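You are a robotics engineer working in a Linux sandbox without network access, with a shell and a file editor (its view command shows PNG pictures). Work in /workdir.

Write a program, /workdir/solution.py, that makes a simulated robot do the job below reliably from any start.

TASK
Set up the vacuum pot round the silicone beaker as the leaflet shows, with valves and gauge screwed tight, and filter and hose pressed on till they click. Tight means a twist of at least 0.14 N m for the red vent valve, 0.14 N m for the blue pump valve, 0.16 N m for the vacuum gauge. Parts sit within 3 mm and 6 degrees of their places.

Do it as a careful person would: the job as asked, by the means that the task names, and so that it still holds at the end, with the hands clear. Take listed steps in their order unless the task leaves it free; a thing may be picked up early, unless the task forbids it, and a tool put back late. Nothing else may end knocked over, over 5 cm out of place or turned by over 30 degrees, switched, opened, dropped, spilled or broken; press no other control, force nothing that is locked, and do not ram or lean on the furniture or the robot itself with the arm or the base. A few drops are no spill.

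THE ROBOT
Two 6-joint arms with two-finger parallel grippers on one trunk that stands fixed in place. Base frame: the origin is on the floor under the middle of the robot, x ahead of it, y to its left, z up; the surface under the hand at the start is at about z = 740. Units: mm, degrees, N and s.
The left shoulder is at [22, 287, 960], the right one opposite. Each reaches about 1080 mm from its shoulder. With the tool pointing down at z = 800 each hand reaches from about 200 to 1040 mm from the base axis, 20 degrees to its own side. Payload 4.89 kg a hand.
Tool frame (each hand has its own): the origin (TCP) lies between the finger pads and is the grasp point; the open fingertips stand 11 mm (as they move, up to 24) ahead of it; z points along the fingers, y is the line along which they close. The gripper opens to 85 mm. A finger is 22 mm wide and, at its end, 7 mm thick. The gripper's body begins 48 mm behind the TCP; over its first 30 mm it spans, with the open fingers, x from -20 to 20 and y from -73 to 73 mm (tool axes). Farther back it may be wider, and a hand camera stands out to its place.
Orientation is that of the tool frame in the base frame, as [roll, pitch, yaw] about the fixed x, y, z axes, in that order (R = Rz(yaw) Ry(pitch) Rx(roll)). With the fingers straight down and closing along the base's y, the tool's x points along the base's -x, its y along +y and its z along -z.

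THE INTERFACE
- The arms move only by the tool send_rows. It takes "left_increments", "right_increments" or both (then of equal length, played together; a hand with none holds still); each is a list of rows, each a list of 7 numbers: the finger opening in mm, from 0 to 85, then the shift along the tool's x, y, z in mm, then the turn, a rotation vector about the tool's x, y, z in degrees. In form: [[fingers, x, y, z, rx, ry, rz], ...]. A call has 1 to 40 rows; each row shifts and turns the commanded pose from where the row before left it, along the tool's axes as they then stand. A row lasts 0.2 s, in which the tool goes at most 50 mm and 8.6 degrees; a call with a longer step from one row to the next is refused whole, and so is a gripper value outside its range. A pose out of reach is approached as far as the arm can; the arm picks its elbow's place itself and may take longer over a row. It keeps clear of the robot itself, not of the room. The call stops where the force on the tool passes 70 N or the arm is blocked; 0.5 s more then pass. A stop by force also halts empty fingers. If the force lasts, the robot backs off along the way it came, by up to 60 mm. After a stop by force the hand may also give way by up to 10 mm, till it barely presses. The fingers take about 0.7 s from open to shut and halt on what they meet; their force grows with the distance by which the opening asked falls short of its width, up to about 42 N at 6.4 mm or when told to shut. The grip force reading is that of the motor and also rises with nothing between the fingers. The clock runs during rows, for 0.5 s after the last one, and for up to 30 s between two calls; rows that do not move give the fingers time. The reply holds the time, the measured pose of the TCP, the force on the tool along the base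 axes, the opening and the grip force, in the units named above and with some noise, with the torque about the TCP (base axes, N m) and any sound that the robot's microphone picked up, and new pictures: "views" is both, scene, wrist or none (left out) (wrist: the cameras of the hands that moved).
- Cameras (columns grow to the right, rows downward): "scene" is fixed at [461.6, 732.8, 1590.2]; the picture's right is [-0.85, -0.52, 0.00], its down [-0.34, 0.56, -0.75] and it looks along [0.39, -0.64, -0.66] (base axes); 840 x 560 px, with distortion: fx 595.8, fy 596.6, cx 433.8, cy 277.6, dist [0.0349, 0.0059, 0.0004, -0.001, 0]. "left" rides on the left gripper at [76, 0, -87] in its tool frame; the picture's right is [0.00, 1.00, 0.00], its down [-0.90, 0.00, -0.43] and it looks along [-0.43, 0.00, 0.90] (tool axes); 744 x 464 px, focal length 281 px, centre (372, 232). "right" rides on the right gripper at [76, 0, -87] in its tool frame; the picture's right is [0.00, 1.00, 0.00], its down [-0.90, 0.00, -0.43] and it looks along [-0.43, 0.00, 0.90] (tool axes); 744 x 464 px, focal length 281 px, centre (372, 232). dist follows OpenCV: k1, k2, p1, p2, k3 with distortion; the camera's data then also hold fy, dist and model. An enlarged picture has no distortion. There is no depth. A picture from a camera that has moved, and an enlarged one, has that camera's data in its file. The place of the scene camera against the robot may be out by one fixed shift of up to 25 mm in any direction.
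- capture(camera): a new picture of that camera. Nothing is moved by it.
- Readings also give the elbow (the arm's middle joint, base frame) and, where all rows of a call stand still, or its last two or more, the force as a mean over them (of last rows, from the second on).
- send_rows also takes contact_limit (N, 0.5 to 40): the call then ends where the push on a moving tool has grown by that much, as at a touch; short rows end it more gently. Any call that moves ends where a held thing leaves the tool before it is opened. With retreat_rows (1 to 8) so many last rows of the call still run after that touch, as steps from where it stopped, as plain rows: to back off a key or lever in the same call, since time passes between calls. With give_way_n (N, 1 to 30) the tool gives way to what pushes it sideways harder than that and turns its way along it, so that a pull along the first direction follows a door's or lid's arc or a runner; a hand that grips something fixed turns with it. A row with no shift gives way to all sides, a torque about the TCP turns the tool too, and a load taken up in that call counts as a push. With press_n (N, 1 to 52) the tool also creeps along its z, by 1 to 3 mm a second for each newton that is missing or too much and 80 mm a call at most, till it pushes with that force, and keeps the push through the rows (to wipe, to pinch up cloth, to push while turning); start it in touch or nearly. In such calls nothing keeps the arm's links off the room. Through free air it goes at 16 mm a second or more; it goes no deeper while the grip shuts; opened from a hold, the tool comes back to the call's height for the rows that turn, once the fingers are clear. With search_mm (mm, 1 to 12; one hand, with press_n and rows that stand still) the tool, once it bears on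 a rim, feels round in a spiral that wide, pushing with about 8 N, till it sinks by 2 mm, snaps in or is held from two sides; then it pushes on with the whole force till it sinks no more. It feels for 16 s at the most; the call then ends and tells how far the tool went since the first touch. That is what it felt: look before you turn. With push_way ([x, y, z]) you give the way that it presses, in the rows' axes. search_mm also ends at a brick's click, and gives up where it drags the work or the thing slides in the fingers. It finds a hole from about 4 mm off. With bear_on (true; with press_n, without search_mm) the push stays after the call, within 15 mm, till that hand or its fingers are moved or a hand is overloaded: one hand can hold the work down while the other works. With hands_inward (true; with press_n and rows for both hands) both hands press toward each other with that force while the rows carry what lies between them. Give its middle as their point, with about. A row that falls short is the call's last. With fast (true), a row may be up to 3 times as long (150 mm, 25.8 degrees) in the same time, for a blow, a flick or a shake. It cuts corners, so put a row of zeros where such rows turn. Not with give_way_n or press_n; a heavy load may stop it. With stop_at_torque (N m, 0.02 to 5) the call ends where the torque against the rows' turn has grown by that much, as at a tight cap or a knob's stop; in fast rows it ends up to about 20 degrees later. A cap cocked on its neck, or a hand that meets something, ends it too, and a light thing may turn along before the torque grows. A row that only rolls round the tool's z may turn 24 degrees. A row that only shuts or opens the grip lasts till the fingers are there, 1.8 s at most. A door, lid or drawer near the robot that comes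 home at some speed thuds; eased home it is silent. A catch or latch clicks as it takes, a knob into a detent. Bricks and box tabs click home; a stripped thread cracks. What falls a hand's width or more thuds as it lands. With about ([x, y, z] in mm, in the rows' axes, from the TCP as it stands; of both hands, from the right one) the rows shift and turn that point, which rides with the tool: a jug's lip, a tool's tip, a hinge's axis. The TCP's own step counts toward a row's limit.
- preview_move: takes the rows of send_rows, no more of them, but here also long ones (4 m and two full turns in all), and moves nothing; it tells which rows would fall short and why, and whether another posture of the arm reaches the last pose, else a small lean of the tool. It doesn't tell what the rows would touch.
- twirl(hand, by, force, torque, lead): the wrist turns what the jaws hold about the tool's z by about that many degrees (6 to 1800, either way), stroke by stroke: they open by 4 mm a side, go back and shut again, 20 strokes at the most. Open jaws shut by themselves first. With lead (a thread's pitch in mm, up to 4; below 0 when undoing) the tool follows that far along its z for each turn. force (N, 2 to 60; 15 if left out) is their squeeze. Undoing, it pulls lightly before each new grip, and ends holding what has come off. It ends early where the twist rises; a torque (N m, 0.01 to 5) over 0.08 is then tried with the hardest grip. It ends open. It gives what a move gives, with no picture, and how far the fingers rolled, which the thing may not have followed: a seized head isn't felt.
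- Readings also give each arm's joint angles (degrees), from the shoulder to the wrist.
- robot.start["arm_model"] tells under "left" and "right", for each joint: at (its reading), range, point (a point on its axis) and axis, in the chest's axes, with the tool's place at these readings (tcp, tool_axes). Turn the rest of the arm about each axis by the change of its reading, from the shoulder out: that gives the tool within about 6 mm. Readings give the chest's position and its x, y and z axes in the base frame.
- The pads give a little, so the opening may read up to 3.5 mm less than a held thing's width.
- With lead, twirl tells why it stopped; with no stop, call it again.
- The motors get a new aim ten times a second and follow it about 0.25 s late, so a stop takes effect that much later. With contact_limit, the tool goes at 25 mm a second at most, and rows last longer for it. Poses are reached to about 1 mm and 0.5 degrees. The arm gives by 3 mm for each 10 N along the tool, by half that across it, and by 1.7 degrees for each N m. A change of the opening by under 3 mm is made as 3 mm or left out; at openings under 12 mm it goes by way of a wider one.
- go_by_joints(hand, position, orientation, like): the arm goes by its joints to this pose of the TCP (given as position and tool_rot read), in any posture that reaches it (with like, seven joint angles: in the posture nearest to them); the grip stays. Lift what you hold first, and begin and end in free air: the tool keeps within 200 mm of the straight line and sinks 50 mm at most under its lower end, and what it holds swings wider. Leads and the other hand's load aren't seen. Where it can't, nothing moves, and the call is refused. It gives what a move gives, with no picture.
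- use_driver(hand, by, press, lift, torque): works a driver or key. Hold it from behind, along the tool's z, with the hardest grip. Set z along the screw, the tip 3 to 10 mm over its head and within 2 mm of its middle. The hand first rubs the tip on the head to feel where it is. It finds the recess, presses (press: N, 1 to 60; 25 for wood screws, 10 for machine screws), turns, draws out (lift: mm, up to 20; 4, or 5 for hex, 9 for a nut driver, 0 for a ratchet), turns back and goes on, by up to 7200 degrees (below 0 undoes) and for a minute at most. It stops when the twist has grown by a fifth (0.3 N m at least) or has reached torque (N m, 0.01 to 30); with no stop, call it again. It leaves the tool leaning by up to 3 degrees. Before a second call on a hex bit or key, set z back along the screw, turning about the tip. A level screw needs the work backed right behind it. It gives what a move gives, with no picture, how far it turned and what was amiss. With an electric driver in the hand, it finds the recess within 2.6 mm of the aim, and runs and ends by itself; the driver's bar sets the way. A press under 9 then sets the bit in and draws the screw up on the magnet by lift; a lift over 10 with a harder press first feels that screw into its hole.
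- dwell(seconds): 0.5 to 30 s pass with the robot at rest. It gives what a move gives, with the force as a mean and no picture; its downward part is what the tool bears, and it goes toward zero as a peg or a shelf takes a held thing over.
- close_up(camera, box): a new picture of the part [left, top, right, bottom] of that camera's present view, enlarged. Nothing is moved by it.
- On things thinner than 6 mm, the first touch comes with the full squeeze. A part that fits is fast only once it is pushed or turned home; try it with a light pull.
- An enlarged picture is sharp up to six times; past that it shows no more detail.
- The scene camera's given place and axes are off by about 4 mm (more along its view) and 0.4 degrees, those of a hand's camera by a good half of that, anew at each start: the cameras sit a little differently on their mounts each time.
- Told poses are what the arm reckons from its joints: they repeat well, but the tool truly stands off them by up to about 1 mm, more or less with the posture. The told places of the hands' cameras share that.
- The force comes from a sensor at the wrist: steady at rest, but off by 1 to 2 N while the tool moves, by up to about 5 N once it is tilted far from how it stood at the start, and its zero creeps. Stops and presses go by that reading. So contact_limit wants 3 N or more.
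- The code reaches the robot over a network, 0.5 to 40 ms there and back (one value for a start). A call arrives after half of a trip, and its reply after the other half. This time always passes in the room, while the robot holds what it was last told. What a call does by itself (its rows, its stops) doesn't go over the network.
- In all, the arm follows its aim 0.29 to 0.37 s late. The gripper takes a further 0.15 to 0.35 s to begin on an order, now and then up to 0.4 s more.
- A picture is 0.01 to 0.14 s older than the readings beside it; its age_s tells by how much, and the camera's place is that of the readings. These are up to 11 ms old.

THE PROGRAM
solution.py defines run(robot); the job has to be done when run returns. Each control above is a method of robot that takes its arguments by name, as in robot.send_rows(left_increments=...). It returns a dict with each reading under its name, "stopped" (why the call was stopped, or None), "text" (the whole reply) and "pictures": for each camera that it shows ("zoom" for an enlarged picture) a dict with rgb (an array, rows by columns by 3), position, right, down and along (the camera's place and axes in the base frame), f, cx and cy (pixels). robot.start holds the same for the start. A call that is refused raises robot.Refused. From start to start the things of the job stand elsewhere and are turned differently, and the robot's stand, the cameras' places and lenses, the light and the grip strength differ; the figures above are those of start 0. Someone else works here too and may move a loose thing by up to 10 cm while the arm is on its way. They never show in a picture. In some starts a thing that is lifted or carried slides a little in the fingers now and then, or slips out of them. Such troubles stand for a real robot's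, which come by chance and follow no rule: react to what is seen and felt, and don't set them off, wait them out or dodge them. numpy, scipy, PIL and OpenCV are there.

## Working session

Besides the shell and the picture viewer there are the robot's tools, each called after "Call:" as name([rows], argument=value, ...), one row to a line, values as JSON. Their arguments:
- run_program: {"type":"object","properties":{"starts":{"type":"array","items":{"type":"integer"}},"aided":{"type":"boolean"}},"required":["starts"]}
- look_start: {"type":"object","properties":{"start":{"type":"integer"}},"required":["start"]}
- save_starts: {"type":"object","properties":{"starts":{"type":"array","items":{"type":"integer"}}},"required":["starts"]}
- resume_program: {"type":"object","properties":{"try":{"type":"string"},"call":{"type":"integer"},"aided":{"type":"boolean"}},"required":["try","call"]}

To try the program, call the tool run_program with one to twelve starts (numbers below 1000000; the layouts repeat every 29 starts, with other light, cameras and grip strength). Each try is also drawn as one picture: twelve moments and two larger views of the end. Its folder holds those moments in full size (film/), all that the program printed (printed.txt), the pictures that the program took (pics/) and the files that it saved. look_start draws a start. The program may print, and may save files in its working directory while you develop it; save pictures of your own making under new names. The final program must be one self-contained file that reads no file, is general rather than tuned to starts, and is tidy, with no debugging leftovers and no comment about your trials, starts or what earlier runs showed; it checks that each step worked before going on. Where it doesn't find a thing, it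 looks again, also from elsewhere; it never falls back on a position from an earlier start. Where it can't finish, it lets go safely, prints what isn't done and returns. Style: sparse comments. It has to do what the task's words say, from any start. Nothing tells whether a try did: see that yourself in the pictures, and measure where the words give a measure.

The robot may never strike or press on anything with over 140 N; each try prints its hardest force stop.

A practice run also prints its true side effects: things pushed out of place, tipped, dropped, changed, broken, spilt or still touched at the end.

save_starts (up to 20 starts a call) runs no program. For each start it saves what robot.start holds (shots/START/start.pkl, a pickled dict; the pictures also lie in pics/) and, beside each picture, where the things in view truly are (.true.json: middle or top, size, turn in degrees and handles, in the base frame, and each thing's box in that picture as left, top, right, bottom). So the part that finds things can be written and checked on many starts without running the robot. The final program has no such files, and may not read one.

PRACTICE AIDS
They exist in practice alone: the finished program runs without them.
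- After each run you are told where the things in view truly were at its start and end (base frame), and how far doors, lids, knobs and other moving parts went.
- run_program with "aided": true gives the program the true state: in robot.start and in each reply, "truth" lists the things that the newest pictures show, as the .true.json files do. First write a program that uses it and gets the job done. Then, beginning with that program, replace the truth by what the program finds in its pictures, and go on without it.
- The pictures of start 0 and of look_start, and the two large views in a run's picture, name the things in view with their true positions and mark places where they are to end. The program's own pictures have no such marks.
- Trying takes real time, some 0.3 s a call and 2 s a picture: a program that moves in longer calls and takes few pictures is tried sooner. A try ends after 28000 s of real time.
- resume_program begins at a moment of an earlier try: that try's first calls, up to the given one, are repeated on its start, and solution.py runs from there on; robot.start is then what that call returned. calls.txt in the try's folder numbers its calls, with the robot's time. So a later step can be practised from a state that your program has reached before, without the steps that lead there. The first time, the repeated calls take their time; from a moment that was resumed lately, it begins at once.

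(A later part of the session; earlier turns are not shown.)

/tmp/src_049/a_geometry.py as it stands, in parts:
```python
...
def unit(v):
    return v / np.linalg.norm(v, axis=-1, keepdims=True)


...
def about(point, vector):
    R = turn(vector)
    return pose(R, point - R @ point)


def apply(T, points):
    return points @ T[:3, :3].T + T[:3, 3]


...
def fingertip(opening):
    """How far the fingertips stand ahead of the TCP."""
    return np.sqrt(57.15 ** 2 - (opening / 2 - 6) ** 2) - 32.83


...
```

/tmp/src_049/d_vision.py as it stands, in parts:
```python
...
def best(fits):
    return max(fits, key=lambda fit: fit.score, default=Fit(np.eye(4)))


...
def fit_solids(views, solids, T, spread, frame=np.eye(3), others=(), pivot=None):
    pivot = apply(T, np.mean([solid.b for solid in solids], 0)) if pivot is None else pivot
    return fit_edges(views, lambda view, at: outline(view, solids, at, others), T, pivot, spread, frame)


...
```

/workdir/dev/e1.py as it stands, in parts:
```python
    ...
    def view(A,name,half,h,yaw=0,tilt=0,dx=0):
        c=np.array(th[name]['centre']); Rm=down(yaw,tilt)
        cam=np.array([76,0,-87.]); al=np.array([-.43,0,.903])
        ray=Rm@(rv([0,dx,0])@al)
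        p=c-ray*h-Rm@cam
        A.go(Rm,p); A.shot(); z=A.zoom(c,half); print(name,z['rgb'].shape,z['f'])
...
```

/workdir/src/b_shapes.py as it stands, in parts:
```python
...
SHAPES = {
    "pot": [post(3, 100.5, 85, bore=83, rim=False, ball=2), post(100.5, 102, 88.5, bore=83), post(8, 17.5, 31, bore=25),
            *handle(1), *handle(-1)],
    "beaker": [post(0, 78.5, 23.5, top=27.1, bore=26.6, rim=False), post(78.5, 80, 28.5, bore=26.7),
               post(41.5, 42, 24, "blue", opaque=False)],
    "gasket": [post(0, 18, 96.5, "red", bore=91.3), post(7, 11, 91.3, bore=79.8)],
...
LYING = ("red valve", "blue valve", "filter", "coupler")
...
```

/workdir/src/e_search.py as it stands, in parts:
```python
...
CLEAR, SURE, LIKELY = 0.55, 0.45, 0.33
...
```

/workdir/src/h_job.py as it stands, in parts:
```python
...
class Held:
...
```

```bash
cd /workdir; sed -n 1,330p src/h_job.py
```

```text
# ---------------------------------------------------------------- the job

SURVEY_HEIGHT = 1290.0
VIEWPOINTS = [(740, 460), (740, 230), (740, -30), (740, -260), (820, -130), (650, -130), (650, 110), (820, 110), (680, 350)]
PITCH, FREE_TURN = 1.35, 950  # the thread runs free for at least this many degrees
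TWISTS = {"red valve": 0.22, "blue valve": 0.22, "gauge": 0.24}
PUSH_FITS = ("filter", "coupler")


@dataclass
class Landing:
    rest: float  # height of the part's foot over its seat when it is just set on
    missed: float  # and when it has missed
    sink: float  # this far below a miss it is surely on
    spacing: float
    beside: float = 0.0  # this far off the middle it surely stands on top of the stud or nipple


LANDINGS = {"beaker": Landing(0, 9.5, 5.2, 2.2), "gasket": Landing(0, 7, 3.8, 2.2), "lid": Landing(0, 7, 3.8, 2.2),
            **dict.fromkeys(TWISTS, Landing(4.2, 7.8, 2.0, 1.3, 3.5)), **dict.fromkeys(PUSH_FITS, Landing(3, 14, 2.4, 2.0, 7))}


@dataclass
class Held:
    name: str
    arm: Arm
    hold: Hold
    in_hand: np.ndarray
    origin: np.ndarray
    shown: np.ndarray = None

    @property
    def pose(self):
        return self.arm.pose @ self.in_hand

    def tool_for(self, T):
        return T @ np.linalg.inv(self.in_hand)

    def fit(self, view, T):
        """Fits the part with the freedom that it has between the pads."""
        tool, axis, small = self.arm.pose, T[:3, 2], self.name in LYING
        across, pivot = tool[:3, 1], apply(tool, (fingertip(self.hold.width) - 7) * Z)
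        sight = unit(pivot - view.eye)
        along = unit(np.cross(across, axis)) if abs(across @ axis) < 0.7 else tool[:3, 0]
        if small:  # too small to show its distance
            along = unit(np.cross(across, sight if abs(sight @ axis) > 0.79 else along))
        frame, solids = np.c_[along, across, np.cross(along, across)], COUPLER_BODY if self.name == "coupler" else SHAPES[self.name]

        def fitted(T, play):
            spread = [play, 0.5, 0.2, 0.5, 0.4 * play, 0.5] if small else [play, 0.5, play, 2 if self.name == "gasket" else 0.5, 1.5 * play, 2]
            return fit_solids([view], solids, T, spread, frame, pivot=pivot)

        near, far = fitted(fitted(T, 1.2).pose, 1.2), fitted(fitted(T, 5).pose, 1.2)
        fit = far if far.score > near.score + 0.04 else near
        if small and fit.score < SURE:
            swivelled = best(fitted(fitted(about(pivot, angle * across) @ T, 3).pose, 1.2) for angle in range(-45, 46, 10))
            return swivelled if swivelled.score > fit.score + 0.2 else fit
        return fit


class Job:
    def __init__(self, robot):
        self.arms = [Arm(robot, "left"), Arm(robot, "right")]
        self.cameras = {arm: Camera(arm) for arm in self.arms}
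        self.scene = Scene()
        self.planner = Planner(self.scene, self.arms)
        self.held, self.done, self.clicked, self.misgrips = None, [], {}, Counter()

    # -------- moving

    def route(self, arm, goal):
        scene, other, opening = self.scene, self.planner.other(arm), max(arm.opening, arm.width)
        room = Room(SURVEY_HEIGHT - 280, other.spheres(other.aim))
        if scene.low is not None:
            room = Room(scene.table, np.vstack([scene.spheres(), room.spheres]))
        if len(arm.load) and self.held.name == "coupler":
            return arm.route(arm.aim, goal, self.planner.hose_detours(arm, arm.aim, goal), room, opening, arm.load, False)
        return arm.route(arm.aim, goal, arm.detours(arm.aim, goal, room.table, len(arm.load)), room, opening, arm.load)

    def run_path(self, arm, path):
        if path is None:
            raise Trouble(f"no clear way for the {arm.name} arm")
        if not arm.play(path):
            raise Trouble(f"the {arm.name} arm stopped: {arm.reply['stopped']}")
        arm.settle()

    def park(self, arm):
        if not arm.parked:
            self.run_path(arm, self.route(arm, arm.parking))

    def go(self, arm, goal):
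        self.park(self.planner.other(arm))
        self.run_path(arm, self.route(arm, goal))

    def let_go(self, arm, opening, standoff=STANDOFF):
        arm.grip(opening)
        arm.load, self.held = NO_SPHERES, None
        arm.line(backed(arm.aim, standoff), 12)
        arm.settle()

    # -------- looking

    def look_down(self, arm, eye, like):
        """Brings the empty hand's camera to eye, looking straight down, with the hand turned about as given."""
        self.park(self.planner.other(arm))
        turns = np.array([leaning(towards, 25) for towards in range(0, 360, 15)])
        tools = pose(turns, eye - turns @ CAMERA_PLACE)
        costs = arm.strain(tools) + np.linalg.norm(turn_vector(turns @ like[:3, :3].T), axis=1) / 60
        for i in np.argsort(costs)[:min(4, np.isfinite(costs).sum())]:
            path = self.route(arm, tools[i])
            if path is not None:
                self.run_path(arm, path)
                return True
        return False

    def view_from(self, x, y):
        arm = self.arms[0 if y > 100 else 1]
        arm.opening, camera = 85.0, self.cameras[arm]
        if not self.look_down(arm, np.array([x, y, SURVEY_HEIGHT]), arm.parking):
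            return camera, None
        if not camera.calibrated:
            camera.calibrate()
        return camera, camera.look()

    def survey(self):
        """Finds the table, the parts and what else is in the way."""
        scene, views = self.scene, []
        for count, (x, y) in enumerate(2 * VIEWPOINTS):
            if count >= 4 and all(map(scene.sure_of, SHAPES)) or count >= len(VIEWPOINTS) and len(scene.poses) == len(SHAPES):
                break
            camera, view = self.view_from(x, y)
            if view is not None:
                views.append(view)
                scene.table = scene.table or table_height(camera, view)
                if scene.table:
                    scene.find(camera, view, SHAPES)
        if "pot" not in scene.poses:
            raise Trouble("the pot wasn't found")
        scene.measure_table(views)
        scene.first_places = {name: T[:2, 3] for name, T in scene.poses.items()}
        scene.note_clutter(views)

    def views_near(self, place):
        for x, y in sorted(VIEWPOINTS, key=lambda point: length(place - point)):
            camera, view = self.view_from(x, y)
            if view is not None:
                yield camera, view

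    def review(self, place):
        """Takes a new look at what lies round a place."""
        scene = self.scene
        for camera, view in self.views_near(place):
            names = [name for name in scene.loose() if length(scene.poses[name][:2, 3] - place) < 200
                     and not tumbled(name, scene.poses[name])]
            for name in names:
                scene.note(name, fit_resting([view], name, scene.poses[name], scene.things([name])))
            scene.find(camera, view, names)
            return scene.note_clutter([view], 300)

    def seek(self, name):
        """Looks for a lost part from above, first where it was last."""
        scene = self.scene
        place = scene.last_places.get(name, scene.poses["pot"][:2, 3])
        for reach in (170, 450) if name in scene.last_places and name not in LYING else ():
            fit = self.seek_tumbled(name, place, reach)
            if fit.score > max(SURE, scene.scores.get(name, 0)):
                scene.note(name, fit)
            if fit.score > (SURE + CLEAR) / 2:
                return
        for camera, view in self.views_near(place):
            scene.find(camera, view, [name])
            if scene.sure_of(name):
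                return
        if name not in scene.poses:
            raise Lost(f"the {name} wasn't found")

    def seek_tumbled(self, name, place, reach):
        """Looks from three sides for a part that may have come to rest at any tilt."""
        scene = self.scene
        fits = scene.resting_places([view for _, view in islice(self.views_near(place), 3)], name, place, reach)
        if not fits or fits[0].score < LIKELY:
            return best([])
        around = points_round(name, fits[0].pose, 25)
        views = [camera.look(around) for camera, _ in islice(self.views_near(fits[0].pose[:2, 3]), 3)]
        return best(scene.fit_fallen(views, name, [fit.pose for fit in fits[:4]]))

    def locate(self, arm, name):
        """Looks closely at a loose part before it is taken."""
        scene, camera = self.scene, self.cameras[arm]
        expected, others = scene.poses[name], scene.things([name])
        view = camera.look(points_round(name, expected, 12))
        rise = 2.0 if radius_of(name) > 25 or name in scene.last_places else 0.5
        fit = fit_resting([view], name, fit_resting([view], name, expected, others, rise=rise).pose, others, shift=2, rise=rise)
        if fit.score < (CLEAR if name in LYING else SURE):
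            fit = best([fit, scene.search(camera, camera.look(), name, scene.table, others)])
        if fit.score < LIKELY:
            scene.forget(name)
            raise Moved(f"the {name} is gone from its place")
        if name == "coupler":
            level = [T for T in fit.pose @ upright(0 * Z, np.arange(0.0, 360, 6)) if abs(T[2, 0]) < 0.4]
            fit.pose = clearest_barb(camera.look(points_round(name, fit.pose, 22)), level, expected)
        if radius_of(name) > 25 and fit.score > SURE and name not in scene.last_places:
            scene.raise_table(np.clip(0.7 * (fit.pose[2, 3] - scene.table), -3, 3))
        scene.note(name, fit)
        if distance_between(name, expected, fit.pose) > 9:
            raise Moved(f"the {name} has moved")
        return fit.pose

    def look_at_coupler(self):
        """Looks down on the loose coupler, for how its hose lies."""
        scene = self.scene
        middle = middle_of("coupler", scene.poses["coupler"])
        for height, arm in product((280, 400), sorted(self.arms, key=lambda arm: length(arm.base - middle))):
            arm.opening, camera = 85.0, self.cameras[arm]
            if self.look_down(arm, middle + height * Z, arm.parking):
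                T = self.locate(arm, "coupler")
                scene.note_clutter([camera.look()], 200)
                return scene.note_hose_by_coupler(camera.look(points_round("coupler", T, 20)))

    def look_at_held(self):
        return self.cameras[self.held.arm].look(points_round(self.held.name, self.held.pose, 12))

    def see_held(self, view):
        """Follows the part if it has slid in the fingers since it last showed."""
        held = self.held
        before = held.arm.pose @ held.shown
        fit = held.fit(view, before)
        if fit.score < LIKELY:
            raise Trouble(f"the {held.name} doesn't show as it should in the fingers")
        points = SPHERES[held.name][:, :3]
        old, new = apply(before, points), apply(fit.pose, points)
        slide = np.linalg.norm(view.project(new) - view.project(old), axis=1) * view.depth(old) / view.focal
        if slide[view.sees(old, hand=False)].max(initial=0) > (1.6 if held.name in LYING else 1.0):
            shown = np.linalg.inv(held.arm.pose) @ fit.pose
            held.in_hand, held.shown = shown @ np.linalg.inv(held.shown) @ held.in_hand, shown
            held.arm.load = spheres_of(held.name, held.in_hand)

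    def see_support(self, name, views):
        """Measures where the part's seat is."""
        scene, (support, place) = self.scene, SEATS[name]
        in_view = [(SHAPES[self.held.name], self.held.pose)] if self.held else []
        base = "lid" if name in PUSH_FITS else support
        if name == "lid" and self.held:
            fit = fit_solids(views, GASKET_UNDER_LID, scene.poses[base], [3, 3, 0.5, 0, 0, 0], others=in_view)
            fit.score *= 1.4
        else:
            riders = [rider for rider in TWISTS if rider in self.done and base == "lid"]
            solids = SHAPES[base] + [replace(solid, a=solid.a + SEATS[rider][1], b=solid.b + SEATS[rider][1])
                                     for rider in riders for solid in SHAPES[rider]]
            fit = fit_solids(views, solids, scene.poses[base], [3, 3, 1, 0, 0, 3 * (base != "gasket")],
                             others=scene.things([base, *riders]) + in_view, pivot=scene.poses[base][:3, 3])
        if fit.score < 0.3:
            return False
        scene.note(base, fit)
        if base == "lid":
            T = scene.poses[support]
            near = [solid for solid in SHAPES[support] if length((solid.a - place)[:2]) < 1 and solid.rb < 30]
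            fit = fit_solids(views, near, T, [0.7, 0.7, 0.5, 0, 0, 0], others=scene.things([support]) + in_view)
            if fit.score > LIKELY:
                scene.note(support, fit)
        return True

    def check_support(self, name, views):
        if not self.see_support(name, views):
            self.scene.stack_lost = True
            raise Trouble(f"what the {name} sits on doesn't show")

    def find_stack(self, camera, view):
        """Searches the view for the pot, by what lies on top of it."""
        scene = self.scene
        top = next(name for name in ("lid", "gasket", "pot") if name == "pot" or name in scene.built)
        old = scene.poses[top]
        in_view = [(SHAPES[self.held.name], self.held.pose)] if self.held else []
        fit = scene.search(camera, view, top, old[2, 3], in_view)
        if fit.score < LIKELY:
            return False
        scene.note("pot", Fit(fit.pose @ np.linalg.inv(old) @ scene.poses["pot"], fit.score))
        if top == "gasket":
            guesses = [upright(scene.poses["pot"][:3, 3], yaw) for yaw in range(0, 180, 4)]
            scene.poses["pot"] = best_guess(view, "pot", guesses, scene.things(["pot"]) + in_view).pose
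        return True

    def seek_stack(self):
        if not any(self.find_stack(camera, view) for camera, view in self.views_near(self.scene.poses["pot"][:2, 3])):
            raise Lost("the pot wasn't found")

    def inspect(self, name, views):
        """Checks that the part sits on its seat, and notes it as built if so."""
        scene, rest, missed = self.scene, LANDINGS[name].rest, LANDINGS[name].missed
        if name != "gasket":
            self.check_support(name, views)
        seat, others = scene.seat(name), scene.things([name])
        fit = fit_resting(views, name, scene.poses[name], others, shift=2, rise=2.5)
        offset = fit.pose[:3, 3] - seat
        highest = missed + 2 if name in TWISTS else (rest + missed) / 2 + 1
        sits = fit.score > 0.3 and length(offset[:2]) < (6 if radius_of(name) > 80 else 4) and offset[2] < highest
        if name in scene.built:
            scene.built.remove(name)
        if not sits:
            scene.note(name, fit) if fit.score > LIKELY else scene.forget(name)
            raise Trouble(f"the {name} doesn't sit right")
        height = np.clip(offset[2], 0, rest)
        level = upright(np.r_[middle_of(name, fit.pose)[:2], seat[2] + height], azimuth(fit.pose[:3, 0]))
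        scene.note(name, fit_resting(views, name, level, others, shift=1))
        scene.built.append(name)

    # -------- handling

    def take(self, name, plan):
        scene, arm, hold = self.scene, plan.arm, plan.grasp.hold
        arm.opening = hold.opening
        self.go(arm, backed(plan.grasp.tool, STANDOFF))
        expected, T = scene.poses[name], self.locate(arm, name)
        tool = resting(name, T) @ np.linalg.inv(resting(name, expected)) @ plan.grasp.tool
        self.planner.failed.append(tool)
        self.reach(arm, tool)
        spare = 7 if name == "coupler" and self.misgrips[name] > 1 else 2.5  # the hose may have to be pinched with it
        if not -4 < arm.grip(hold.squeeze) - hold.width < spare:
            self.let_go(arm, hold.opening)
            self.misgrips[name] += 1
            scene.doubt = T[:2, 3]
            raise Trouble(f"the grip on the {name} has the wrong width")
        view = self.cameras[arm].look(points_round(name, T, 12))
        fit = fit_resting([view], name, T, scene.things([name]), shift=2, rise=0.2)
        T = fit.pose if fit.score > LIKELY else T
        self.held = Held(name, arm, hold, np.linalg.inv(arm.pose) @ T, T)
        self.held.shown = np.linalg.inv(arm.pose) @ self.held.fit(view, T).pose
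        arm.load = spheres_of(name, self.held.in_hand)
```

```bash
cd /workdir; sed -n 331,650p src/h_job.py; cat dev/t_held.py dev/t_held_pic.py dev/lib.py
```

```text
        scene.forget(name)
        arm.sounds = ""
        arm.line(shifted(arm.aim, self.way_out(arm) if tumbled(name, T) else LIFT * Z), 8)
        self.check_grip()

    def way_out(self, arm):
        """The clearest straight line for lifting a part off what it leans on."""
        room, shares = self.planner.room(arm), np.linspace(0.1, 1, 10)[:, None]
        ways = [90 * unit(Z + slope * heading(towards)) for slope in (0, 0.3, 1, 3) for towards in range(0, 360, 30)]
        return max(ways, key=lambda way: arm.clearance(shifted(arm.aim, shares * way), room, load=arm.load).clip(-50, 8).mean() + way[2] / 45)

    def reach(self, arm, tool):
        """Goes in along the fingers, feeling for anything in the way."""
        start = arm.aim
        stops = [start, backed(tool, length((start - tool)[:3, 3]) - 8), backed(tool, 12), tool]
        arm.play(np.concatenate([between(A, B, step, 3) for A, B, step in zip(stops, stops[1:], (4, 4, 2))]), contact_limit=6)
        if length((arm.pose - tool)[:3, 3]) > 3:
            arm.line(stops[1], 12)
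            self.scene.doubt = tool[:2, 3]
            raise Trouble("something is in the fingers' way")

    def check_grip(self):
        if not self.holding():
            raise Trouble(f"the {self.held.name} has left the fingers")

    def holding(self):
        held = self.held
        return held.arm.width > held.hold.width - 4 and "left the tool" not in held.arm.reply["text"]

    def carry(self, T):
        self.go(self.held.arm, self.held.tool_for(T))
        self.check_grip()

    def lower(self, T, limit=4.5):
        """Lowers the held part towards T till it bears; tells how far above T it is then."""
        self.held.arm.line(self.held.tool_for(T), 1.2, contact_limit=limit)
        self.check_grip()
        return self.held.pose[2, 3] - T[2, 3]

    def put_down(self, goal):
        held, scene = self.held, self.scene
        self.carry(shifted(goal, LIFT * Z))
        with suppress(Trouble):
            self.see_held(self.look_at_held())
        held.arm.line(held.tool_for(shifted(goal, 8 * Z)), 4, contact_limit=6)
        self.lower(shifted(goal, -5 * Z))
        scene.note(held.name, Fit(goal, SURE))
        held.arm.grip(held.hold.width + 4)  # so close, the pads keep it from rolling off
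        held.arm.rest(5)
        self.let_go(held.arm, held.hold.opening)
        if held.name == "coupler":
            scene.doubt = goal[:2, 3]

    def second_tool(self, wanted):
        """The pose for the other hand on the held part, as near to the wanted grasp as the first hand allows."""
        held = self.held
        tools = [grasp.tool for grasp in second_grasps(np.linalg.inv(held.in_hand), held.hold.opening, 26)
                 if grasp.tool[:3, 0] @ wanted.tool[:3, 0] > 0]
        if not tools:
            raise Trouble(f"too little of the {held.name} stands out of the fingers")
        return held.pose @ min(tools, key=lambda tool: length((tool - wanted.tool)[:3, :3]))

    def hand_over(self, plan):
        """Passes the held part to the other hand, which takes it by its top."""
        held, taker, wanted = self.held, plan.second.arm, plan.second.grasp
        self.carry(plan.goal)
        self.see_held(self.look_at_held())
        taker.opening = wanted.hold.opening
        self.run_path(taker, self.route(taker, backed(self.second_tool(wanted), LONG_STANDOFF)))
        view = self.cameras[taker].look(points_round(held.name, held.pose, 15))
        T = fit_solids([view], COUPLER_BODY, held.pose, [2, 2, 0.5, 0, 0, 0], held.pose[:3, :3]).pose
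        roll = np.linalg.inv(T) @ clearest_barb(view, T @ upright(0 * Z, np.arange(-42.0, 43, 6)), T)
        held.in_hand, held.shown = held.in_hand @ roll, held.shown @ roll
        tool = self.second_tool(wanted)
        self.reach(taker, tool)
        if not -4 < taker.grip(0) - wanted.hold.width < 6:
            taker.grip(wanted.hold.opening)
            taker.line(backed(tool, LONG_STANDOFF), 12)
            held.arm.rest()
            raise Trouble(f"the second grip on the {held.name} has the wrong width")
        in_hand = np.linalg.inv(taker.pose) @ held.pose
        in_hand[1, 3] -= apply(in_hand, 29 * Z)[1]  # the pads centre it
        self.let_go(held.arm, held.hold.opening, LONG_STANDOFF)
        standing = upright(np.r_[held.origin[:2, 3], self.scene.table], azimuth(held.origin[:3, 0]))
        self.held = Held(held.name, taker, wanted.hold, in_hand, standing, in_hand)
        taker.load, taker.sounds = spheres_of(held.name, in_hand), ""
        taker.rest()
        self.check_grip()
        self.see_held(self.look_at_held())

    def hover(self, name, goal):
        """Brings the held part just over its seat, by sight. Returns its pose on the seat."""
        held, scene = self.held, self.scene
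        arm, camera = held.arm, self.cameras[held.arm]
        for _ in range(3):
            self.carry(shifted(goal, hover_of(name) * Z))
            views = [camera.look()]
            self.see_held(views[0])
            if self.see_support(name, views):
                break
            if not self.find_stack(camera, views[0]):
                scene.stack_lost = True
                raise Trouble("the pot is gone from its place")
            cost, goal = self.planner.goal_for(arm, name, arm.pose, held.pose, held.hold.opening, *self.planner.seats(name))
            if not np.isfinite(cost):
                raise Trouble(f"no way to put the {name} on")
        else:
            raise Trouble(f"what the {name} goes on doesn't show")
        goal = pose(goal[:3, :3], scene.seat(name))
        arm.line(held.tool_for(shifted(goal, (hover_of(name) - 10) * Z)), 5)
        if not arm.line(held.tool_for(shifted(goal, (LANDINGS[name].missed + 9) * Z)), 5, contact_limit=8):
            raise Trouble(f"the {name} has met something on its way down")
        arm.settle()
        views.append(camera.look(np.vstack([points_round(name, T, 15) for T in (held.pose, goal)])))
        self.see_held(views[1])
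        self.see_support(name, views)
        return pose(goal[:3, :3], scene.seat(name))

    def touch(self, T, above, below):
        """Brings the held part over T and lowers it till it bears; tells its height over T."""
        arm, start = self.held.arm, self.held.tool_for(shifted(T, above * Z))
        clear = shifted(arm.aim, max(0, start[2, 3] - arm.aim[2, 3]) * Z)
        arm.play(np.concatenate([between(arm.aim, clear, 3, 3), between(clear, start, 3, 3)]))
        return self.lower(shifted(T, -below * Z)) - below

    def set_on(self, name, goal):
        """Lowers the held part onto its seat, feeling round if it misses."""
        landing, goal = LANDINGS[name], self.hover(name, goal)
        sight = azimuth(goal[:3, 3] - apply(self.held.arm.pose, CAMERA_PLACE))
        along, across, missed = heading(sight), heading(sight + 90), landing.missed
        if landing.beside:
            missed = self.touch(shifted(goal, landing.beside * across), missed + 9, 6)
        below = landing.missed - landing.rest + 5 - missed
        for i, j in sorted(product(range(-4, 5), repeat=2), key=lambda step: np.hypot(step[0] + 0.1, 1.8 * step[1]))[:27]:
            if self.touch(shifted(goal, landing.spacing * (i * along + j * across)), missed + 4, below) < missed - landing.sink:
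                return
        raise Trouble(f"the {name} doesn't go on")

    def push_on(self, arm):
        """Pushes the held part down its nipple, which leads it sideways."""
        home = arm.pose[2, 3] - (self.held.pose[2, 3] - self.scene.seat(self.held.name)[2])
        for limit, depth in ((10, 2), (33, 13) if arm.aim[2, 2] < -0.9 else (25, 11)):
            arm.line(pose(arm.aim[:3, :3], np.r_[arm.pose[:2, 3], arm.aim[2, 3]]))
            if not arm.clicked:
                arm.line(shifted(arm.aim, (home - depth - arm.aim[2, 3]) * Z), 1.0, contact_limit=limit)
        if not arm.clicked:  # let go under load, it could spring off
            arm.line(pose(arm.aim[:3, :3], arm.pose[:3, 3] + 1.5 * Z), 2)

    def put_on(self, name):
        """Takes the part from the table and leaves it on its seat."""
        scene = self.scene
        if name not in scene.poses:
            self.seek(name)
        if scene.doubt is not None:
            self.review(scene.doubt)
            scene.doubt = None
        if name == "coupler":
            self.look_at_coupler()
        plan = self.planner.bring(name)
        self.take(name, plan)
        if plan.second:
            self.hand_over(plan)
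            plan = plan.second
        if not plan.final:
            self.put_down(plan.goal)
            self.planner.failed.pop()
            raise Moved(f"the {name} now lies where it is easier to take")
        arm, held = plan.arm, self.held
        self.set_on(name, plan.goal)
        if name in PUSH_FITS:
            self.push_on(arm)
            self.clicked[name] = arm.clicked
        scene.note(name, Fit(upright(scene.seat(name) + LANDINGS[name].rest * Z, azimuth(held.pose[:3, 0])), SURE))
        scene.built.append(name)
        self.let_go(arm, held.hold.opening)
        if name not in (*TWISTS, *PUSH_FITS):
            self.look_over(arm, name)

    def look_over(self, arm, name):
        scene, camera = self.scene, self.cameras[arm]
        views = [camera.look()]
        if self.look_down(arm, scene.seat(name) + (height_of(name) + 190) * Z, arm.aim):
            views.append(camera.look(points_round("pot", shifted(scene.poses["pot"], 90 * Z), 10)))
        self.inspect(name, views)

    def press(self, name):
        """Pushes the part home with the shut fingertips."""
        top = height_of(name) * Z

        def tool_at(lean):
            R = leaning(0, lean)
            return pose(R, top - R @ [-8 * (lean > 0), 0, fingertip(0)])

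        arm, (tool,) = self.planner.stroke(name, tool_at, 0, [1])
        arm.opening = 0.0
        self.go(arm, backed(shifted(tool, self.scene.poses[name][:3, 3]), SHORT_STANDOFF))
        self.check_support(name, [self.cameras[arm].look()])
        tool = shifted(tool, self.scene.poses[name][:3, 3])
        arm.line(shifted(tool, 8 * Z), 8)
        arm.sounds = ""
        met_nothing = arm.line(shifted(tool, -18 * Z), 1.0, contact_limit=38)
        arm.play(np.concatenate([between(arm.aim, shifted(tool, 8 * Z), 8, 3), between(shifted(tool, 8 * Z), backed(tool, SHORT_STANDOFF), 8, 3)]))
        self.clicked[name] = arm.clicked
        if met_nothing and not arm.clicked:
            self.scene.built.remove(name)
            self.scene.forget(name)
            raise Trouble(f"the {name} has come off")
        if not arm.clicked:
            arm.opening = 85.0
            self.look_over(arm, name)
            raise Trouble(f"the {name} hasn't clicked")

    def screw(self, name):
        """Turns the part down, stroke by stroke, till the wrist feels the twist asked for."""
        scene, hold = self.scene, STANDING_HOLDS[name]
        arm, tools = self.planner.stroke(name, lambda lean: pinch(leaning(0, lean), hold.at * Z, hold.floor, hold.width),
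                                         hold.opening, [31, 25, 19, 13, 7])
        arm.opening, views = hold.opening, []
        for tool in tools[[min(22, len(tools) - 1), 0]]:
            self.go(arm, backed(shifted(tool, scene.poses[name][:3, 3]), SHORT_STANDOFF))
            views.append(self.cameras[arm].look(points_round(name, scene.poses[name], 35)))
        self.inspect(name, views)
        foot, span = scene.poses[name][:3, 3], SWING * (len(tools) - 1)
        tools = shifted(tools, foot)
        self.reach(arm, tools[0])
        for turned in range(0, 2000, span):
            arm.rest()
            zero = arm.reading("wrist_torque")[2]
            if abs(arm.grip(0) - hold.width) > 3:
                self.let_go(arm, hold.opening, SHORT_STANDOFF)
                scene.built.remove(name)
                scene.forget(name)
                raise Trouble(f"the grip on the {name} has the wrong width")
            angles = np.array([a for a in range(0, span + 1, 2) if a % SWING == 0 or turned + a > FREE_TURN])
            if self.tighten(arm, name, foot, angles, zero):
                scene.poses[name] = upright(np.r_[foot[:2], scene.seat(name)[2]])
                return self.let_go(arm, hold.opening, SHORT_STANDOFF)
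            arm.grip(hold.opening)
            reached = np.linalg.norm((tools - arm.aim)[:, :3, :3], axis=(1, 2)).argmin()
            rolls = angle_between(tools[0, :3, 2], -Z) < 1
            arm.play(np.concatenate([between(arm.aim, tools[reached], 5, SWING), tools[reached::-2 if rolls else -1], tools[:1]]))
        self.let_go(arm, hold.opening, SHORT_STANDOFF)
        raise Trouble(f"the {name} doesn't get tight")

    def tighten(self, arm, name, foot, angles, zero):
        """One stroke, bearing down so that the lid stays put; tells whether the twist has reached its aim."""
        stroke = upright(foot - np.outer(1.2 + PITCH * angles / 360, Z), -angles) @ shifted(arm.aim, -foot)
        ran = arm.play(stroke, stop_at_torque=0.08)
        if not ran:
            arm.line(shifted(arm.aim, -2 * Z))
        for count in range(12):
            arm.rest()
            twist = arm.reading("wrist_torque")[2] - zero
            if twist >= TWISTS[name]:
                return True
            step = about(foot, -np.clip(40 * (TWISTS[name] - twist), 2, 4) * Z) @ arm.aim
            if twist < 0.08 and (ran or count > 3) or not arm.follows(np.array([arm.aim, step])) or not arm.play(step[None]):
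                break
        return False

    # -------- the steps

    def recover(self):
        """Empties the hand after a mishap."""
        held, scene = self.held, self.scene
        if held and not self.holding():
            scene.doubt = scene.last_places[held.name] = held.pose[:2, 3]
            held.arm.load, self.held = NO_SPHERES, None
        elif held:
            held.arm.line(shifted(held.arm.aim, np.clip(scene.table + 200 - held.pose[2, 3], 0, 20) * Z), 6)
            self.put_down(self.planner.way_back(held.arm, held.name, held.pose, held.origin, held.hold.opening))
        if scene.stack_lost:
            self.seek_stack()
            scene.stack_lost = False

    def mount(self, name):
        failures = 0
        while name not in self.done:
            try:
                self.recover()
                if name not in self.scene.built:
                    self.put_on(name)
                if name in TWISTS:
                    self.screw(name)
                elif name in PUSH_FITS and not self.clicked[name]:
                    self.press(name)
                self.done.append(name)
            except Trouble as trouble:
                print(f"{name}: {trouble}")
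                failures += trouble.weight
                if failures > 24:
                    raise

    def finish(self):
        """Lets go of anything held and takes the hands away."""
        try:
            self.recover()
        except Trouble:
            if self.held:
                self.held.arm.line(shifted(self.held.arm.aim, -300 * Z), 3, contact_limit=5)
                self.let_go(self.held.arm, self.held.hold.opening)
        for arm in self.arms:
            try:
                self.park(arm)
            except Trouble:
                arm.line(backed(arm.aim, STANDOFF), 10, contact_limit=10)


def run(robot):
    job = Job(robot)
    try:
        job.survey()
        for name in SEATS:
            job.mount(name)
    except (Trouble, robot.Refused) as trouble:
        print(f"Stopped, as {trouble}. Not done: {', '.join(name for name in SEATS if name not in job.done)}.")
    job.finish()
import lib
from lib import *
import re
pat=r'(red valve|blue valve|filter|coupler) \[\s*(\S+)\s+(\S+)\s+([^\s\]]+)\s*\] yaw (\S+) tilt (\S+) TRUE \[(\S+), (\S+)\] (\S+) y(\S+) t(\S+)'
def T_of(name,x,y,z,yaw,tilt,tx,ty):
    h=height_of(name)/2
    if tilt<1 and tilt==0: return upright(np.array([x,y,z]),yaw)
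    R=turn(yaw*Z)@turn(tilt*Y); R=max((R@turn(r*Z) for r in (90,-90)),key=lambda R:R[:2,0]@[tx-x,ty-y]); return pose(R,np.array([x,y,z])-h*R[:,2]*[1,1,0])
def cases():
  for d in sorted(glob.glob('/workdir/runs/04[5-9]*')+glob.glob('/workdir/runs/05*')):
    if not glob.glob(d+'/views.pkl'): continue
    calls=[m['call'] for m in pickle.load(open(d+'/views.pkl','rb'))]; cur=None; d=d.split('/')[-1]; last=None
    for l in open('/workdir/runs/'+d+'/trace.txt'):
        m=re.search(pat,l); n=re.match(r'\[(\d+)',l)
        if not n: continue
        n=int(n[1])
        if 'PLAN' in l or 'lower' in l or 'push' in l:
            if cur and cur['steps']: yield cur
            cur=None
        if 'HANDOVER' in l: ho=True
        if m and ' took ' in l:
            a=list(map(float,m.groups()[1:])); cur=dict(d=d,name=m[1],c0=max(c for c in calls if c<=n),T=T_of(m[1],*a[:7]),steps=[],ho=False)
        elif m and ' held ' in l and cur is not None and n in calls:
            a=list(map(float,m.groups()[1:])); 
            if view_arm(d,n)!=view_arm(d,cur['c0']):
                p=cur['steps'][-1][1] if cur['steps'] else None
                if cur['steps']: yield cur
                cur=dict(d=d,name=m[1],c0=n,T=T_of(m[1],*p[:7]),steps=[],ho=True) if p else None
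                if cur is None: continue
            cur['steps'].append((n,a))
def view_arm(d,n): return [m['arm'] for m in pickle.load(open('/workdir/runs/'+d+'/views.pkl','rb')) if m['call']==n][0]
class A: pass
def play(c):
    name=c['name']; v=view_of(c['d'],c['c0']); a=A(); a.pose=v.tool; T=c['T']
    h=Held(name,a,(STANDING_HOLDS if stands(T) or c['ho'] else LYING_HOLDS)[name],np.linalg.inv(v.tool)@T,T)
    if c['ho']: h.in_hand[1,3]-=apply(h.in_hand,29*Z)[1]
    h.shown=h.in_hand if c['ho'] else np.linalg.inv(v.tool)@h.fit(v,T).pose
    j=Job.__new__(Job); j.held=h; out=[]
    for n,(x,y,z,yaw,tilt,tx,ty,tz,tyaw,tt) in c['steps']:
        v=view_of(c['d'],n); a.pose=v.tool; sc=[]; f=h.fit
        h.fit=lambda *k,**kw:(sc.append(f(*k,**kw)),sc[-1])[1]
        try: j.see_held(v)
        except Trouble: pass
        del h.fit
        P=h.pose; mid=middle_of(name,P)[:2]+(5.4*heading(tyaw+90)[:2] if name=='coupler' else 0)
        if tt<40 and angle_between(P[:3,2],Z)<45: out.append((c['d'],name,n,sc[-1].score,length(mid-[tx,ty]),P[2,3]-tz-9*np.sin(np.radians(tt)),angle_between(P[:3,2],Z),tt))
    return out
if __name__=='__main__':
    if len(sys.argv)>1: exec(open(sys.argv[1]).read(),lib.__dict__)
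    from multiprocessing import Pool
    cs=[c for c in cases() if c['name'] in('coupler','filter') or hash(c['c0'])%3==0]
    with Pool(2) as p: R=[r for o in p.map(play,cs) for r in o]
    pickle.dump(R,open('/tmp/held_%s.pkl'%(sys.argv[1].split('/')[-1] if len(sys.argv)>1 else 'base'),'wb'))
    for nm in ('valve','filter','coupler'):
        E=np.array([r[3:] for r in R if nm in r[1]]); print(nm,len(E),'score',np.quantile(E[:,0],[0,.1,.5]),'xy',np.quantile(E[:,1],[.5,.9,.97]),'z',np.quantile(abs(E[:,2]),[.5,.9,.97]),'tilt',np.quantile(abs(E[:,3]-E[:,4]),[.5,.9,.97]))
    for r in R:
        if r[4]>3 or abs(r[6]-r[7])>7: print(r[0],r[1],r[2],'%.2f xy %.1f z %.1f tilt %.0f/%.0f'%r[3:])
import t_held,lib
from t_held import *
if sys.argv[1]!='-': exec(open(sys.argv[1]).read(),lib.__dict__)
want=[(a.split(':')[0],int(a.split(':')[1])) for a in sys.argv[2:]]; ims=[]
_sh=lib.Job.see_held
def sh(s,v):
    try: _sh(s,v)
    finally: log.append((v,s.held.arm.pose@s.held.shown,s.held.name))
lib.Job.see_held=sh
for c in cases():
    ns=[n for n,_ in c['steps'] if (c['d'],n) in want]
    if ns:
        log=[]; play(c)
        for (n,_),(v,P,name) in zip(c['steps'],log):
            if n in ns:
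                im=crop(v,middle_of(name,P),38,300,1.3,outline(v,COUPLER_BODY if name=='coupler' else SHAPES[name],P)[0]); cv2.putText(im,'%s:%d'%(c['d'],n),(2,14),0,.5,(255,255,0),1); ims.append(im)
while len(ims)%5: ims.append(0*ims[0])
cv2.imwrite('v/b.png',np.vstack([np.hstack(ims[i:i+5]) for i in range(0,len(ims),5)])[...,::-1])
import sys,glob,time; sys.path.insert(0,'/workdir/dev')
from data import *
for f in sorted(glob.glob('/workdir/src/[a-h]_*.py')): exec(compile(open(f).read(),f,'exec'))
np.set_printoptions(precision=2, suppress=True, linewidth=200)
NAMES={'pot':'vacuum pot','beaker':'silicone beaker','gasket':'rubber gasket','lid':'acrylic lid','red valve':'red vent valve','blue valve':'blue pump valve','gauge':'vacuum gauge','filter':'air filter','coupler':'blue hose coupler'}
def tint_of(m):
    im=load(m['file'])['rgb'].astype('f4'); return np.median(chroma(im[20:240,260:500]).reshape(-1,2),0)
def mkview(m,tint,shift=np.eye(4)): return View(load(m['file']),m['T'],m['w'],shift,tint)
def draw(view,pts,k=1,im=None,col=(0,255,0),gain=1.):
    if im is None: im=cv2.resize(np.clip(view.rgb*gain,0,255).astype('u1'),None,fx=k,fy=k,interpolation=cv2.INTER_CUBIC)
    for p in (view.project(pts)+.5)*k-.5: cv2.circle(im,(int(p[0]*16),int(p[1]*16)),14,col,-1,cv2.LINE_AA,4)
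    return im
def run_views(d):
    ms=shots(d); err={}; tint={}
    for m in ms:
        if m['label']=='fingers' and m['arm'] not in err: err[m['arm']]=mount_error_of(mkview(m,np.zeros(2)))[0]
        if m['label'][0] in 'LR' and m['arm'] not in tint: tint[m['arm']]=tint_of(m)
    for m in ms: m['view']=mkview(m,tint[m['arm']],err[m['arm']])
    return ms
def crop(view,P,half,size=400,gain=1.,pts=None):
    c=view.project(P); k=size/(2*half*view.focal/view.depth(P))
    M=np.array([[k,0,size/2-k*c[0]],[0,k,size/2-k*c[1]]])
    im=cv2.warpAffine(np.clip(view.rgb*gain,0,255).astype('u1'),M,(size,size),flags=cv2.INTER_CUBIC)
    if pts is not None:
        for p in view.project(pts)*k+M[:,2]: cv2.circle(im,(int(p[0]*16),int(p[1]*16)),16,(0,255,0),-1,cv2.LINE_AA,4)
    return im
def survey_views(d):
    ms=shots(d); err={}; tint={}; V={}
    for m in ms:
        if m['label']=='fingers': err[m['arm']]=mount_error_of(mkview(m,np.zeros(2)))[0]
        if m['label'] in('L1','R1'): tint[m['arm']]=tint_of(m)
    for m in ms:
        if m['label'][0] in 'LR':
            v=V[m['label']]=mkview(m,tint[m['arm']],err[m['arm']]); c=load(m['file']); k=744/232
            big=cv2.resize(c['rgb'],(int(744*k),int(464*k)),interpolation=cv2.INTER_CUBIC)
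            for t in ms:
                if t['label']=='tile'+m['label']:
                    z=load(t['file']); x0,y0=[int(round(b*k)) for b in t['box'][:2]]; big[y0:y0+464,x0:x0+744]=z['rgb']
            v.big=big; v.pic=c; v.args=(m['T'],m['w'],err[m['arm']],tint[m['arm']])
    return V,ms[-1]['truth']
def fake_zoom(v,P,half):
    k=744/232; u=v.project(P)+.5; h=half*v.focal/v.depth(P); x0,y0=(max(0,int((q-h)*k)) for q in u); x1,y1=(int((q+h)*k) for q in u)
    c=dict(v.pic); c.update(rgb=v.big[y0:y1,x0:x1],f=c['f']*k,cx=c['cx']*k-x0,cy=c['cy']*k-y0); return View(c,*v.args)

def mount_error_of(view):
    fit = best(fit_edges([view], pad_edges, shifted(view.tool, start), view.eye + start, [5, 5, 5, 0.3, 0.3, 0.3]) for start in 2.5 * np.array(list(product((-1, 1), repeat=3))))
    return np.linalg.inv(fit.pose) @ view.tool, fit.score
class FakeCam:
    def __init__(s,v): s.v=v; s.n=0
    def look(s,points=None):
        if points is None: return s.v
        s.n+=1; v=s.v; k=744/232; p=(v.project(points)+.5).clip(0,[744,464]); x0,y0=((p.min(0)-8).clip(0)*k).astype(int); x1,y1=((p.max(0)+8)*k).astype(int)
        c=dict(v.pic); c.update(rgb=v.big[y0:y1,x0:x1],f=c['f']*k,cx=c['cx']*k-x0,cy=c['cy']*k-y0); return View(c,*v.args)
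def run_dir(s): return sorted(glob.glob('/workdir/runs/*_start%s'%s))[-1] if '_' not in str(s) else glob.glob('/workdir/runs/%s*'%s)[0]
def pic_of(d,call):
    cs=[m['call'] for m in pickle.load(open(run_dir(d)+'/views.pkl','rb'))]
    return sorted(glob.glob(run_dir(d)+'/pics/*_zoom.png'),key=lambda f:int(f.split('/')[-1].split('_')[0]))[cs.index(call)-len(cs)]
def view_of(d,call):
    m=[m for m in pickle.load(open(run_dir(d)+'/views.pkl','rb')) if m['call']==call][0]
    return View(load(pic_of(d,call)),m['tool'],m['opening'],m['err'],m['tint'])
```

```bash
cd /workdir; export OMP_NUM_THREADS=1; cat > /tmp/p_full.py <<'EOF'
def _fit(self, view, T):
        tool, axis, small = self.arm.pose, T[:3, 2], self.name in LYING
        across, pivot = tool[:3, 1], apply(tool, (fingertip(self.hold.width) - 7) * Z)
        sight = unit(pivot - view.eye)
        along = unit(np.cross(across, axis)) if abs(across @ axis) < 0.7 else tool[:3, 0]
        if small:  # too small to show its distance
            along = unit(np.cross(across, sight if abs(sight @ axis) > 0.79 else along))
        frame, solids = np.c_[along, across, np.cross(along, across)], SHAPES[self.name]

        def fitted(T, play):
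            spread = [play, 0.5, 0.2, 0.5, 0.4 * play, 0.5] if small else [play, 0.5, play, 2 if self.name == "gasket" else 0.5, 1.5 * play, 2]
            return fit_solids([view], solids, T, spread, frame, pivot=pivot)

        near, far = fitted(fitted(T, 1.2).pose, 1.2), fitted(fitted(T, 5).pose, 1.2)
        fit = far if far.score > near.score + 0.04 else near
        if small and fit.score < SURE:
            swivelled = best(fitted(fitted(about(pivot, angle * across) @ T, 3).pose, 1.2) for angle in range(-45, 46, 10))
            return swivelled if swivelled.score > fit.score + 0.2 else fit
        return fit
Held.fit=_fit
EOF
time python dev/t_held.py /tmp/p_full.py
```

```text
valve 51 score [0.42 0.57 0.7 ] xy [0.8  2.27 2.73] z [0.8  2.36 3.74] tilt [0.68 1.63 2.07]
filter 72 score [0.5  0.57 0.7 ] xy [1.11 2.09 3.02] z [0.9  1.58 1.82] tilt [0.6  2.65 5.77]
coupler 75 score [0.38 0.44 0.55] xy [1.24 2.64 7.63] z [1.27 4.08 9.62] tilt [ 1.42  8.1  10.77]
045_start182 coupler 848 0.52 xy 5.4 z -11.4 tilt 0/6
045_start182 coupler 852 0.54 xy 5.8 z -11.8 tilt 0/6
046_start128 filter 488 0.68 xy 4.1 z -0.1 tilt 14/1
046_start128 filter 492 0.70 xy 3.7 z 0.6 tilt 15/1
046_start133 coupler 434 0.57 xy 2.3 z -0.7 tilt 0/11
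046_start133 coupler 438 0.54 xy 2.9 z -0.9 tilt 0/11
046_start133 coupler 536 0.65 xy 1.2 z -3.3 tilt 0/8
048_start215 coupler 601 0.57 xy 9.1 z -1.1 tilt 2/1
048_start217 coupler 471 0.39 xy 1.6 z 0.4 tilt 0/8
048_start230 red valve 168 0.81 xy 3.0 z -0.8 tilt 0/1
048_start230 filter 399 0.63 xy 3.1 z -1.1 tilt 0/3
049_start244 coupler 557 0.54 xy 8.5 z -3.4 tilt 0/1
049_start253 coupler 761 0.56 xy 1.6 z -9.5 tilt 0/8
049_start253 coupler 765 0.58 xy 1.8 z -9.7 tilt 0/8
049_start254 coupler 427 0.45 xy 1.6 z 0.4 tilt 1/9
049_start254 coupler 498 0.49 xy 2.3 z -0.3 tilt 0/9
049_start254 coupler 502 0.50 xy 2.4 z -0.7 tilt 0/9
049_start274 coupler 446 0.45 xy 0.0 z 0.2 tilt 1/10
049_start283 coupler 460 0.39 xy 7.8 z -0.2 tilt 0/4
049_start283 coupler 464 0.38 xy 7.1 z 0.8 tilt 15/19
049_start283 coupler 732 0.48 xy 1.8 z -1.2 tilt 0/16
049_start283 coupler 736 0.46 xy 1.9 z -1.3 tilt 0/16
real	0m31.854s
user	0m54.704s
sys	0m1.580s
```

```bash
cd /workdir; export OMP_NUM_THREADS=1; sed -i "s/outline(v,COUPLER_BODY if name=='coupler' else SHAPES\[name\],P)/outline(v,SHAPES[name],P)/" dev/t_held_pic.py; python dev/t_held_pic.py /tmp/p_full.py 045_start182:848 045_start182:852 046_start133:434 046_start133:438 048_start215:601 049_start244:557 049_start253:761 049_start253:765 049_start283:460 049_start283:464 049_start283:732 049_start283:736 049_start254:498 049_start254:502 048_start228:568
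```

```text
(no output)
```

View /workdir/v/b.png

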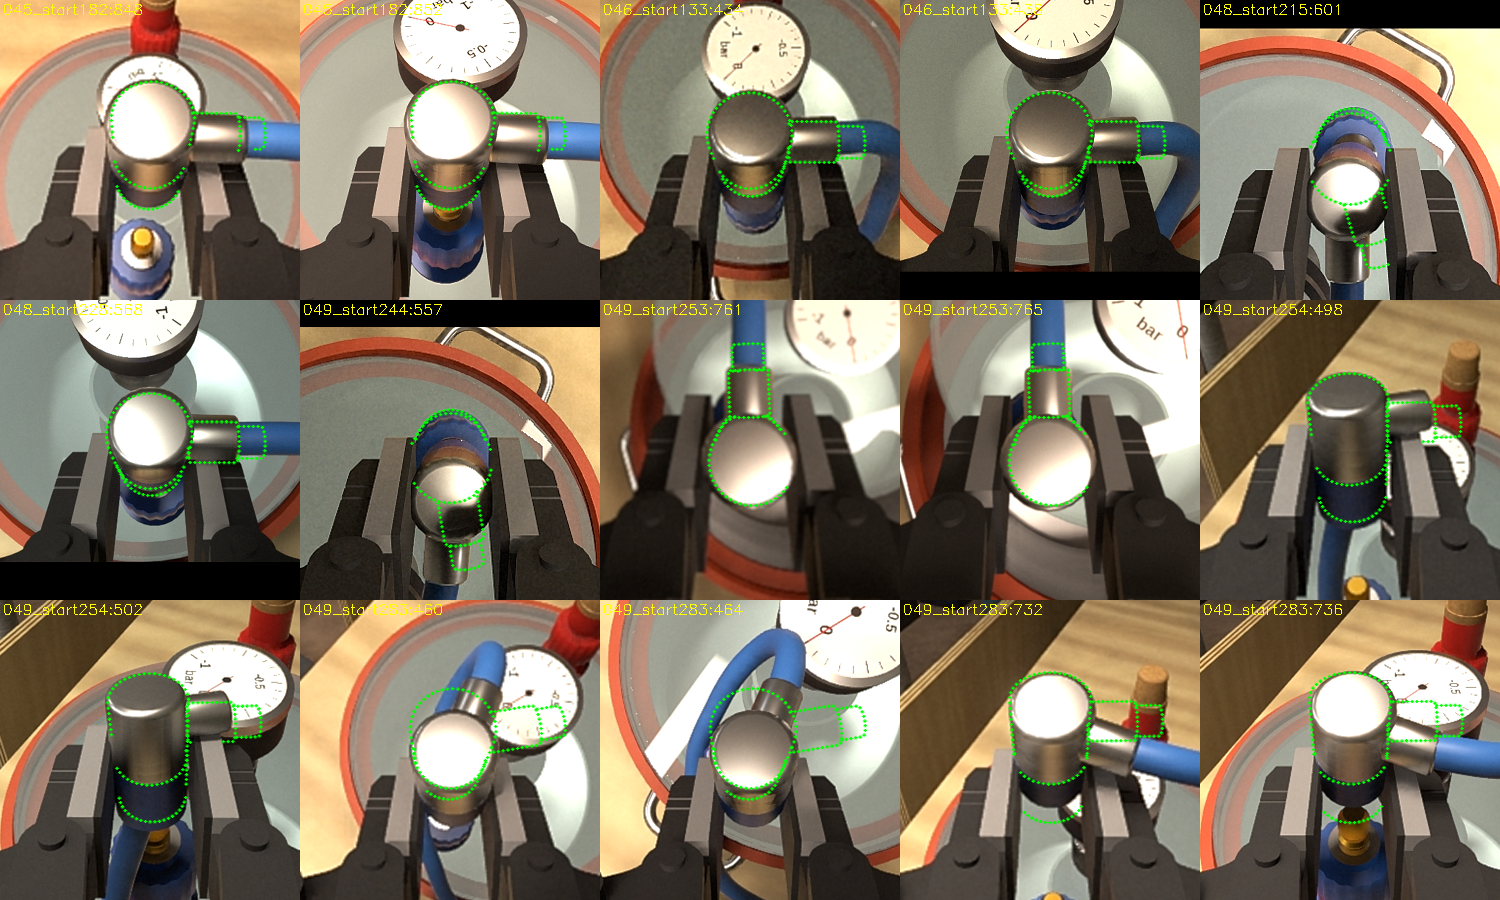

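```bash
cd /workdir; export OMP_NUM_THREADS=1; for r in 8.3 8.8 9.2; do (cat /tmp/p_full.py; echo "SHAPES['coupler']=SHAPES['coupler']+[post(35.1,35.3,$r)]") > /tmp/p_rim$r.py; echo == $r; python dev/t_held.py /tmp/p_rim$r.py | grep coupler; done
```

```text
== 8.3
coupler 75 score [0.44 0.48 0.58] xy [1.19 2.62 4.91] z [1.3  3.96 9.62] tilt [ 1.42  7.9  10.77]
045_start182 coupler 848 0.52 xy 5.4 z -11.4 tilt 0/6
045_start182 coupler 852 0.52 xy 5.8 z -11.8 tilt 0/6
046_start133 coupler 434 0.60 xy 2.3 z -0.7 tilt 0/11
046_start133 coupler 438 0.57 xy 2.9 z -0.9 tilt 0/11
046_start133 coupler 536 0.67 xy 1.2 z -3.3 tilt 0/8
049_start244 coupler 557 0.58 xy 9.3 z -3.6 tilt 0/1
049_start245 coupler 411 0.54 xy 3.3 z -3.1 tilt 0/1
049_start253 coupler 761 0.57 xy 1.6 z -9.5 tilt 0/8
049_start253 coupler 765 0.58 xy 1.8 z -9.7 tilt 0/8
049_start254 coupler 427 0.48 xy 1.2 z 0.5 tilt 2/9
049_start254 coupler 498 0.50 xy 2.3 z -0.3 tilt 0/9
049_start254 coupler 502 0.50 xy 2.4 z -0.7 tilt 0/9
049_start274 coupler 446 0.50 xy 0.0 z 0.2 tilt 1/10
049_start283 coupler 732 0.49 xy 1.8 z -1.3 tilt 0/16
049_start283 coupler 736 0.47 xy 1.9 z -1.4 tilt 0/16
== 8.8
coupler 75 score [0.39 0.48 0.58] xy [1.25 3.02 5.37] z [1.28 4.08 9.62] tilt [ 1.47  8.29 10.77]
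045_start182 coupler 848 0.58 xy 5.4 z -11.4 tilt 0/6
045_start182 coupler 852 0.58 xy 5.8 z -11.8 tilt 0/6
046_start133 coupler 434 0.61 xy 2.3 z -0.7 tilt 0/11
046_start133 coupler 438 0.58 xy 2.9 z -0.9 tilt 0/11
046_start133 coupler 536 0.67 xy 1.2 z -3.3 tilt 0/8
048_start225 coupler 457 0.54 xy 3.9 z -2.9 tilt 0/5
049_start244 coupler 557 0.58 xy 8.8 z -3.5 tilt 0/1
049_start253 coupler 761 0.58 xy 1.6 z -9.5 tilt 0/8
049_start253 coupler 765 0.59 xy 1.8 z -9.7 tilt 0/8
049_start254 coupler 423 0.43 xy 3.7 z -0.3 tilt 0/6
049_start254 coupler 427 0.39 xy 5.4 z -0.2 tilt 0/9
049_start254 coupler 498 0.51 xy 2.3 z -0.3 tilt 0/9
049_start254 coupler 502 0.51 xy 2.4 z -0.7 tilt 0/9
049_start274 coupler 446 0.48 xy 0.0 z 0.2 tilt 1/10
049_start283 coupler 460 0.47 xy 3.7 z -0.9 tilt 1/4
049_start283 coupler 464 0.47 xy 3.1 z 1.2 tilt 15/19
049_start283 coupler 732 0.50 xy 1.9 z -1.8 tilt 0/16
049_start283 coupler 736 0.48 xy 2.0 z -2.0 tilt 0/16
== 9.2
coupler 75 score [0.39 0.48 0.59] xy [1.19 2.5  5.37] z [1.37 4.08 9.62] tilt [ 1.47  8.29 10.77]
045_start182 coupler 848 0.58 xy 5.4 z -11.4 tilt 0/6
045_start182 coupler 852 0.59 xy 5.8 z -11.8 tilt 0/6
046_start133 coupler 434 0.60 xy 2.3 z -0.7 tilt 0/11
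046_start133 coupler 438 0.58 xy 2.9 z -0.9 tilt 0/11
046_start133 coupler 536 0.66 xy 1.2 z -3.3 tilt 0/8
049_start244 coupler 557 0.58 xy 8.6 z -3.5 tilt 0/1
049_start253 coupler 761 0.59 xy 1.6 z -9.5 tilt 0/8
049_start253 coupler 765 0.61 xy 1.8 z -9.7 tilt 0/8
049_start254 coupler 423 0.44 xy 3.7 z -0.3 tilt 0/6
049_start254 coupler 427 0.39 xy 5.4 z -0.2 tilt 0/9
049_start254 coupler 498 0.50 xy 2.3 z -0.3 tilt 0/9
049_start254 coupler 502 0.50 xy 2.4 z -0.7 tilt 0/9
049_start274 coupler 446 0.48 xy 0.0 z 0.2 tilt 1/10
049_start283 coupler 732 0.51 xy 2.0 z -3.0 tilt 0/16
049_start283 coupler 736 0.48 xy 2.2 z -3.1 tilt 0/16
```

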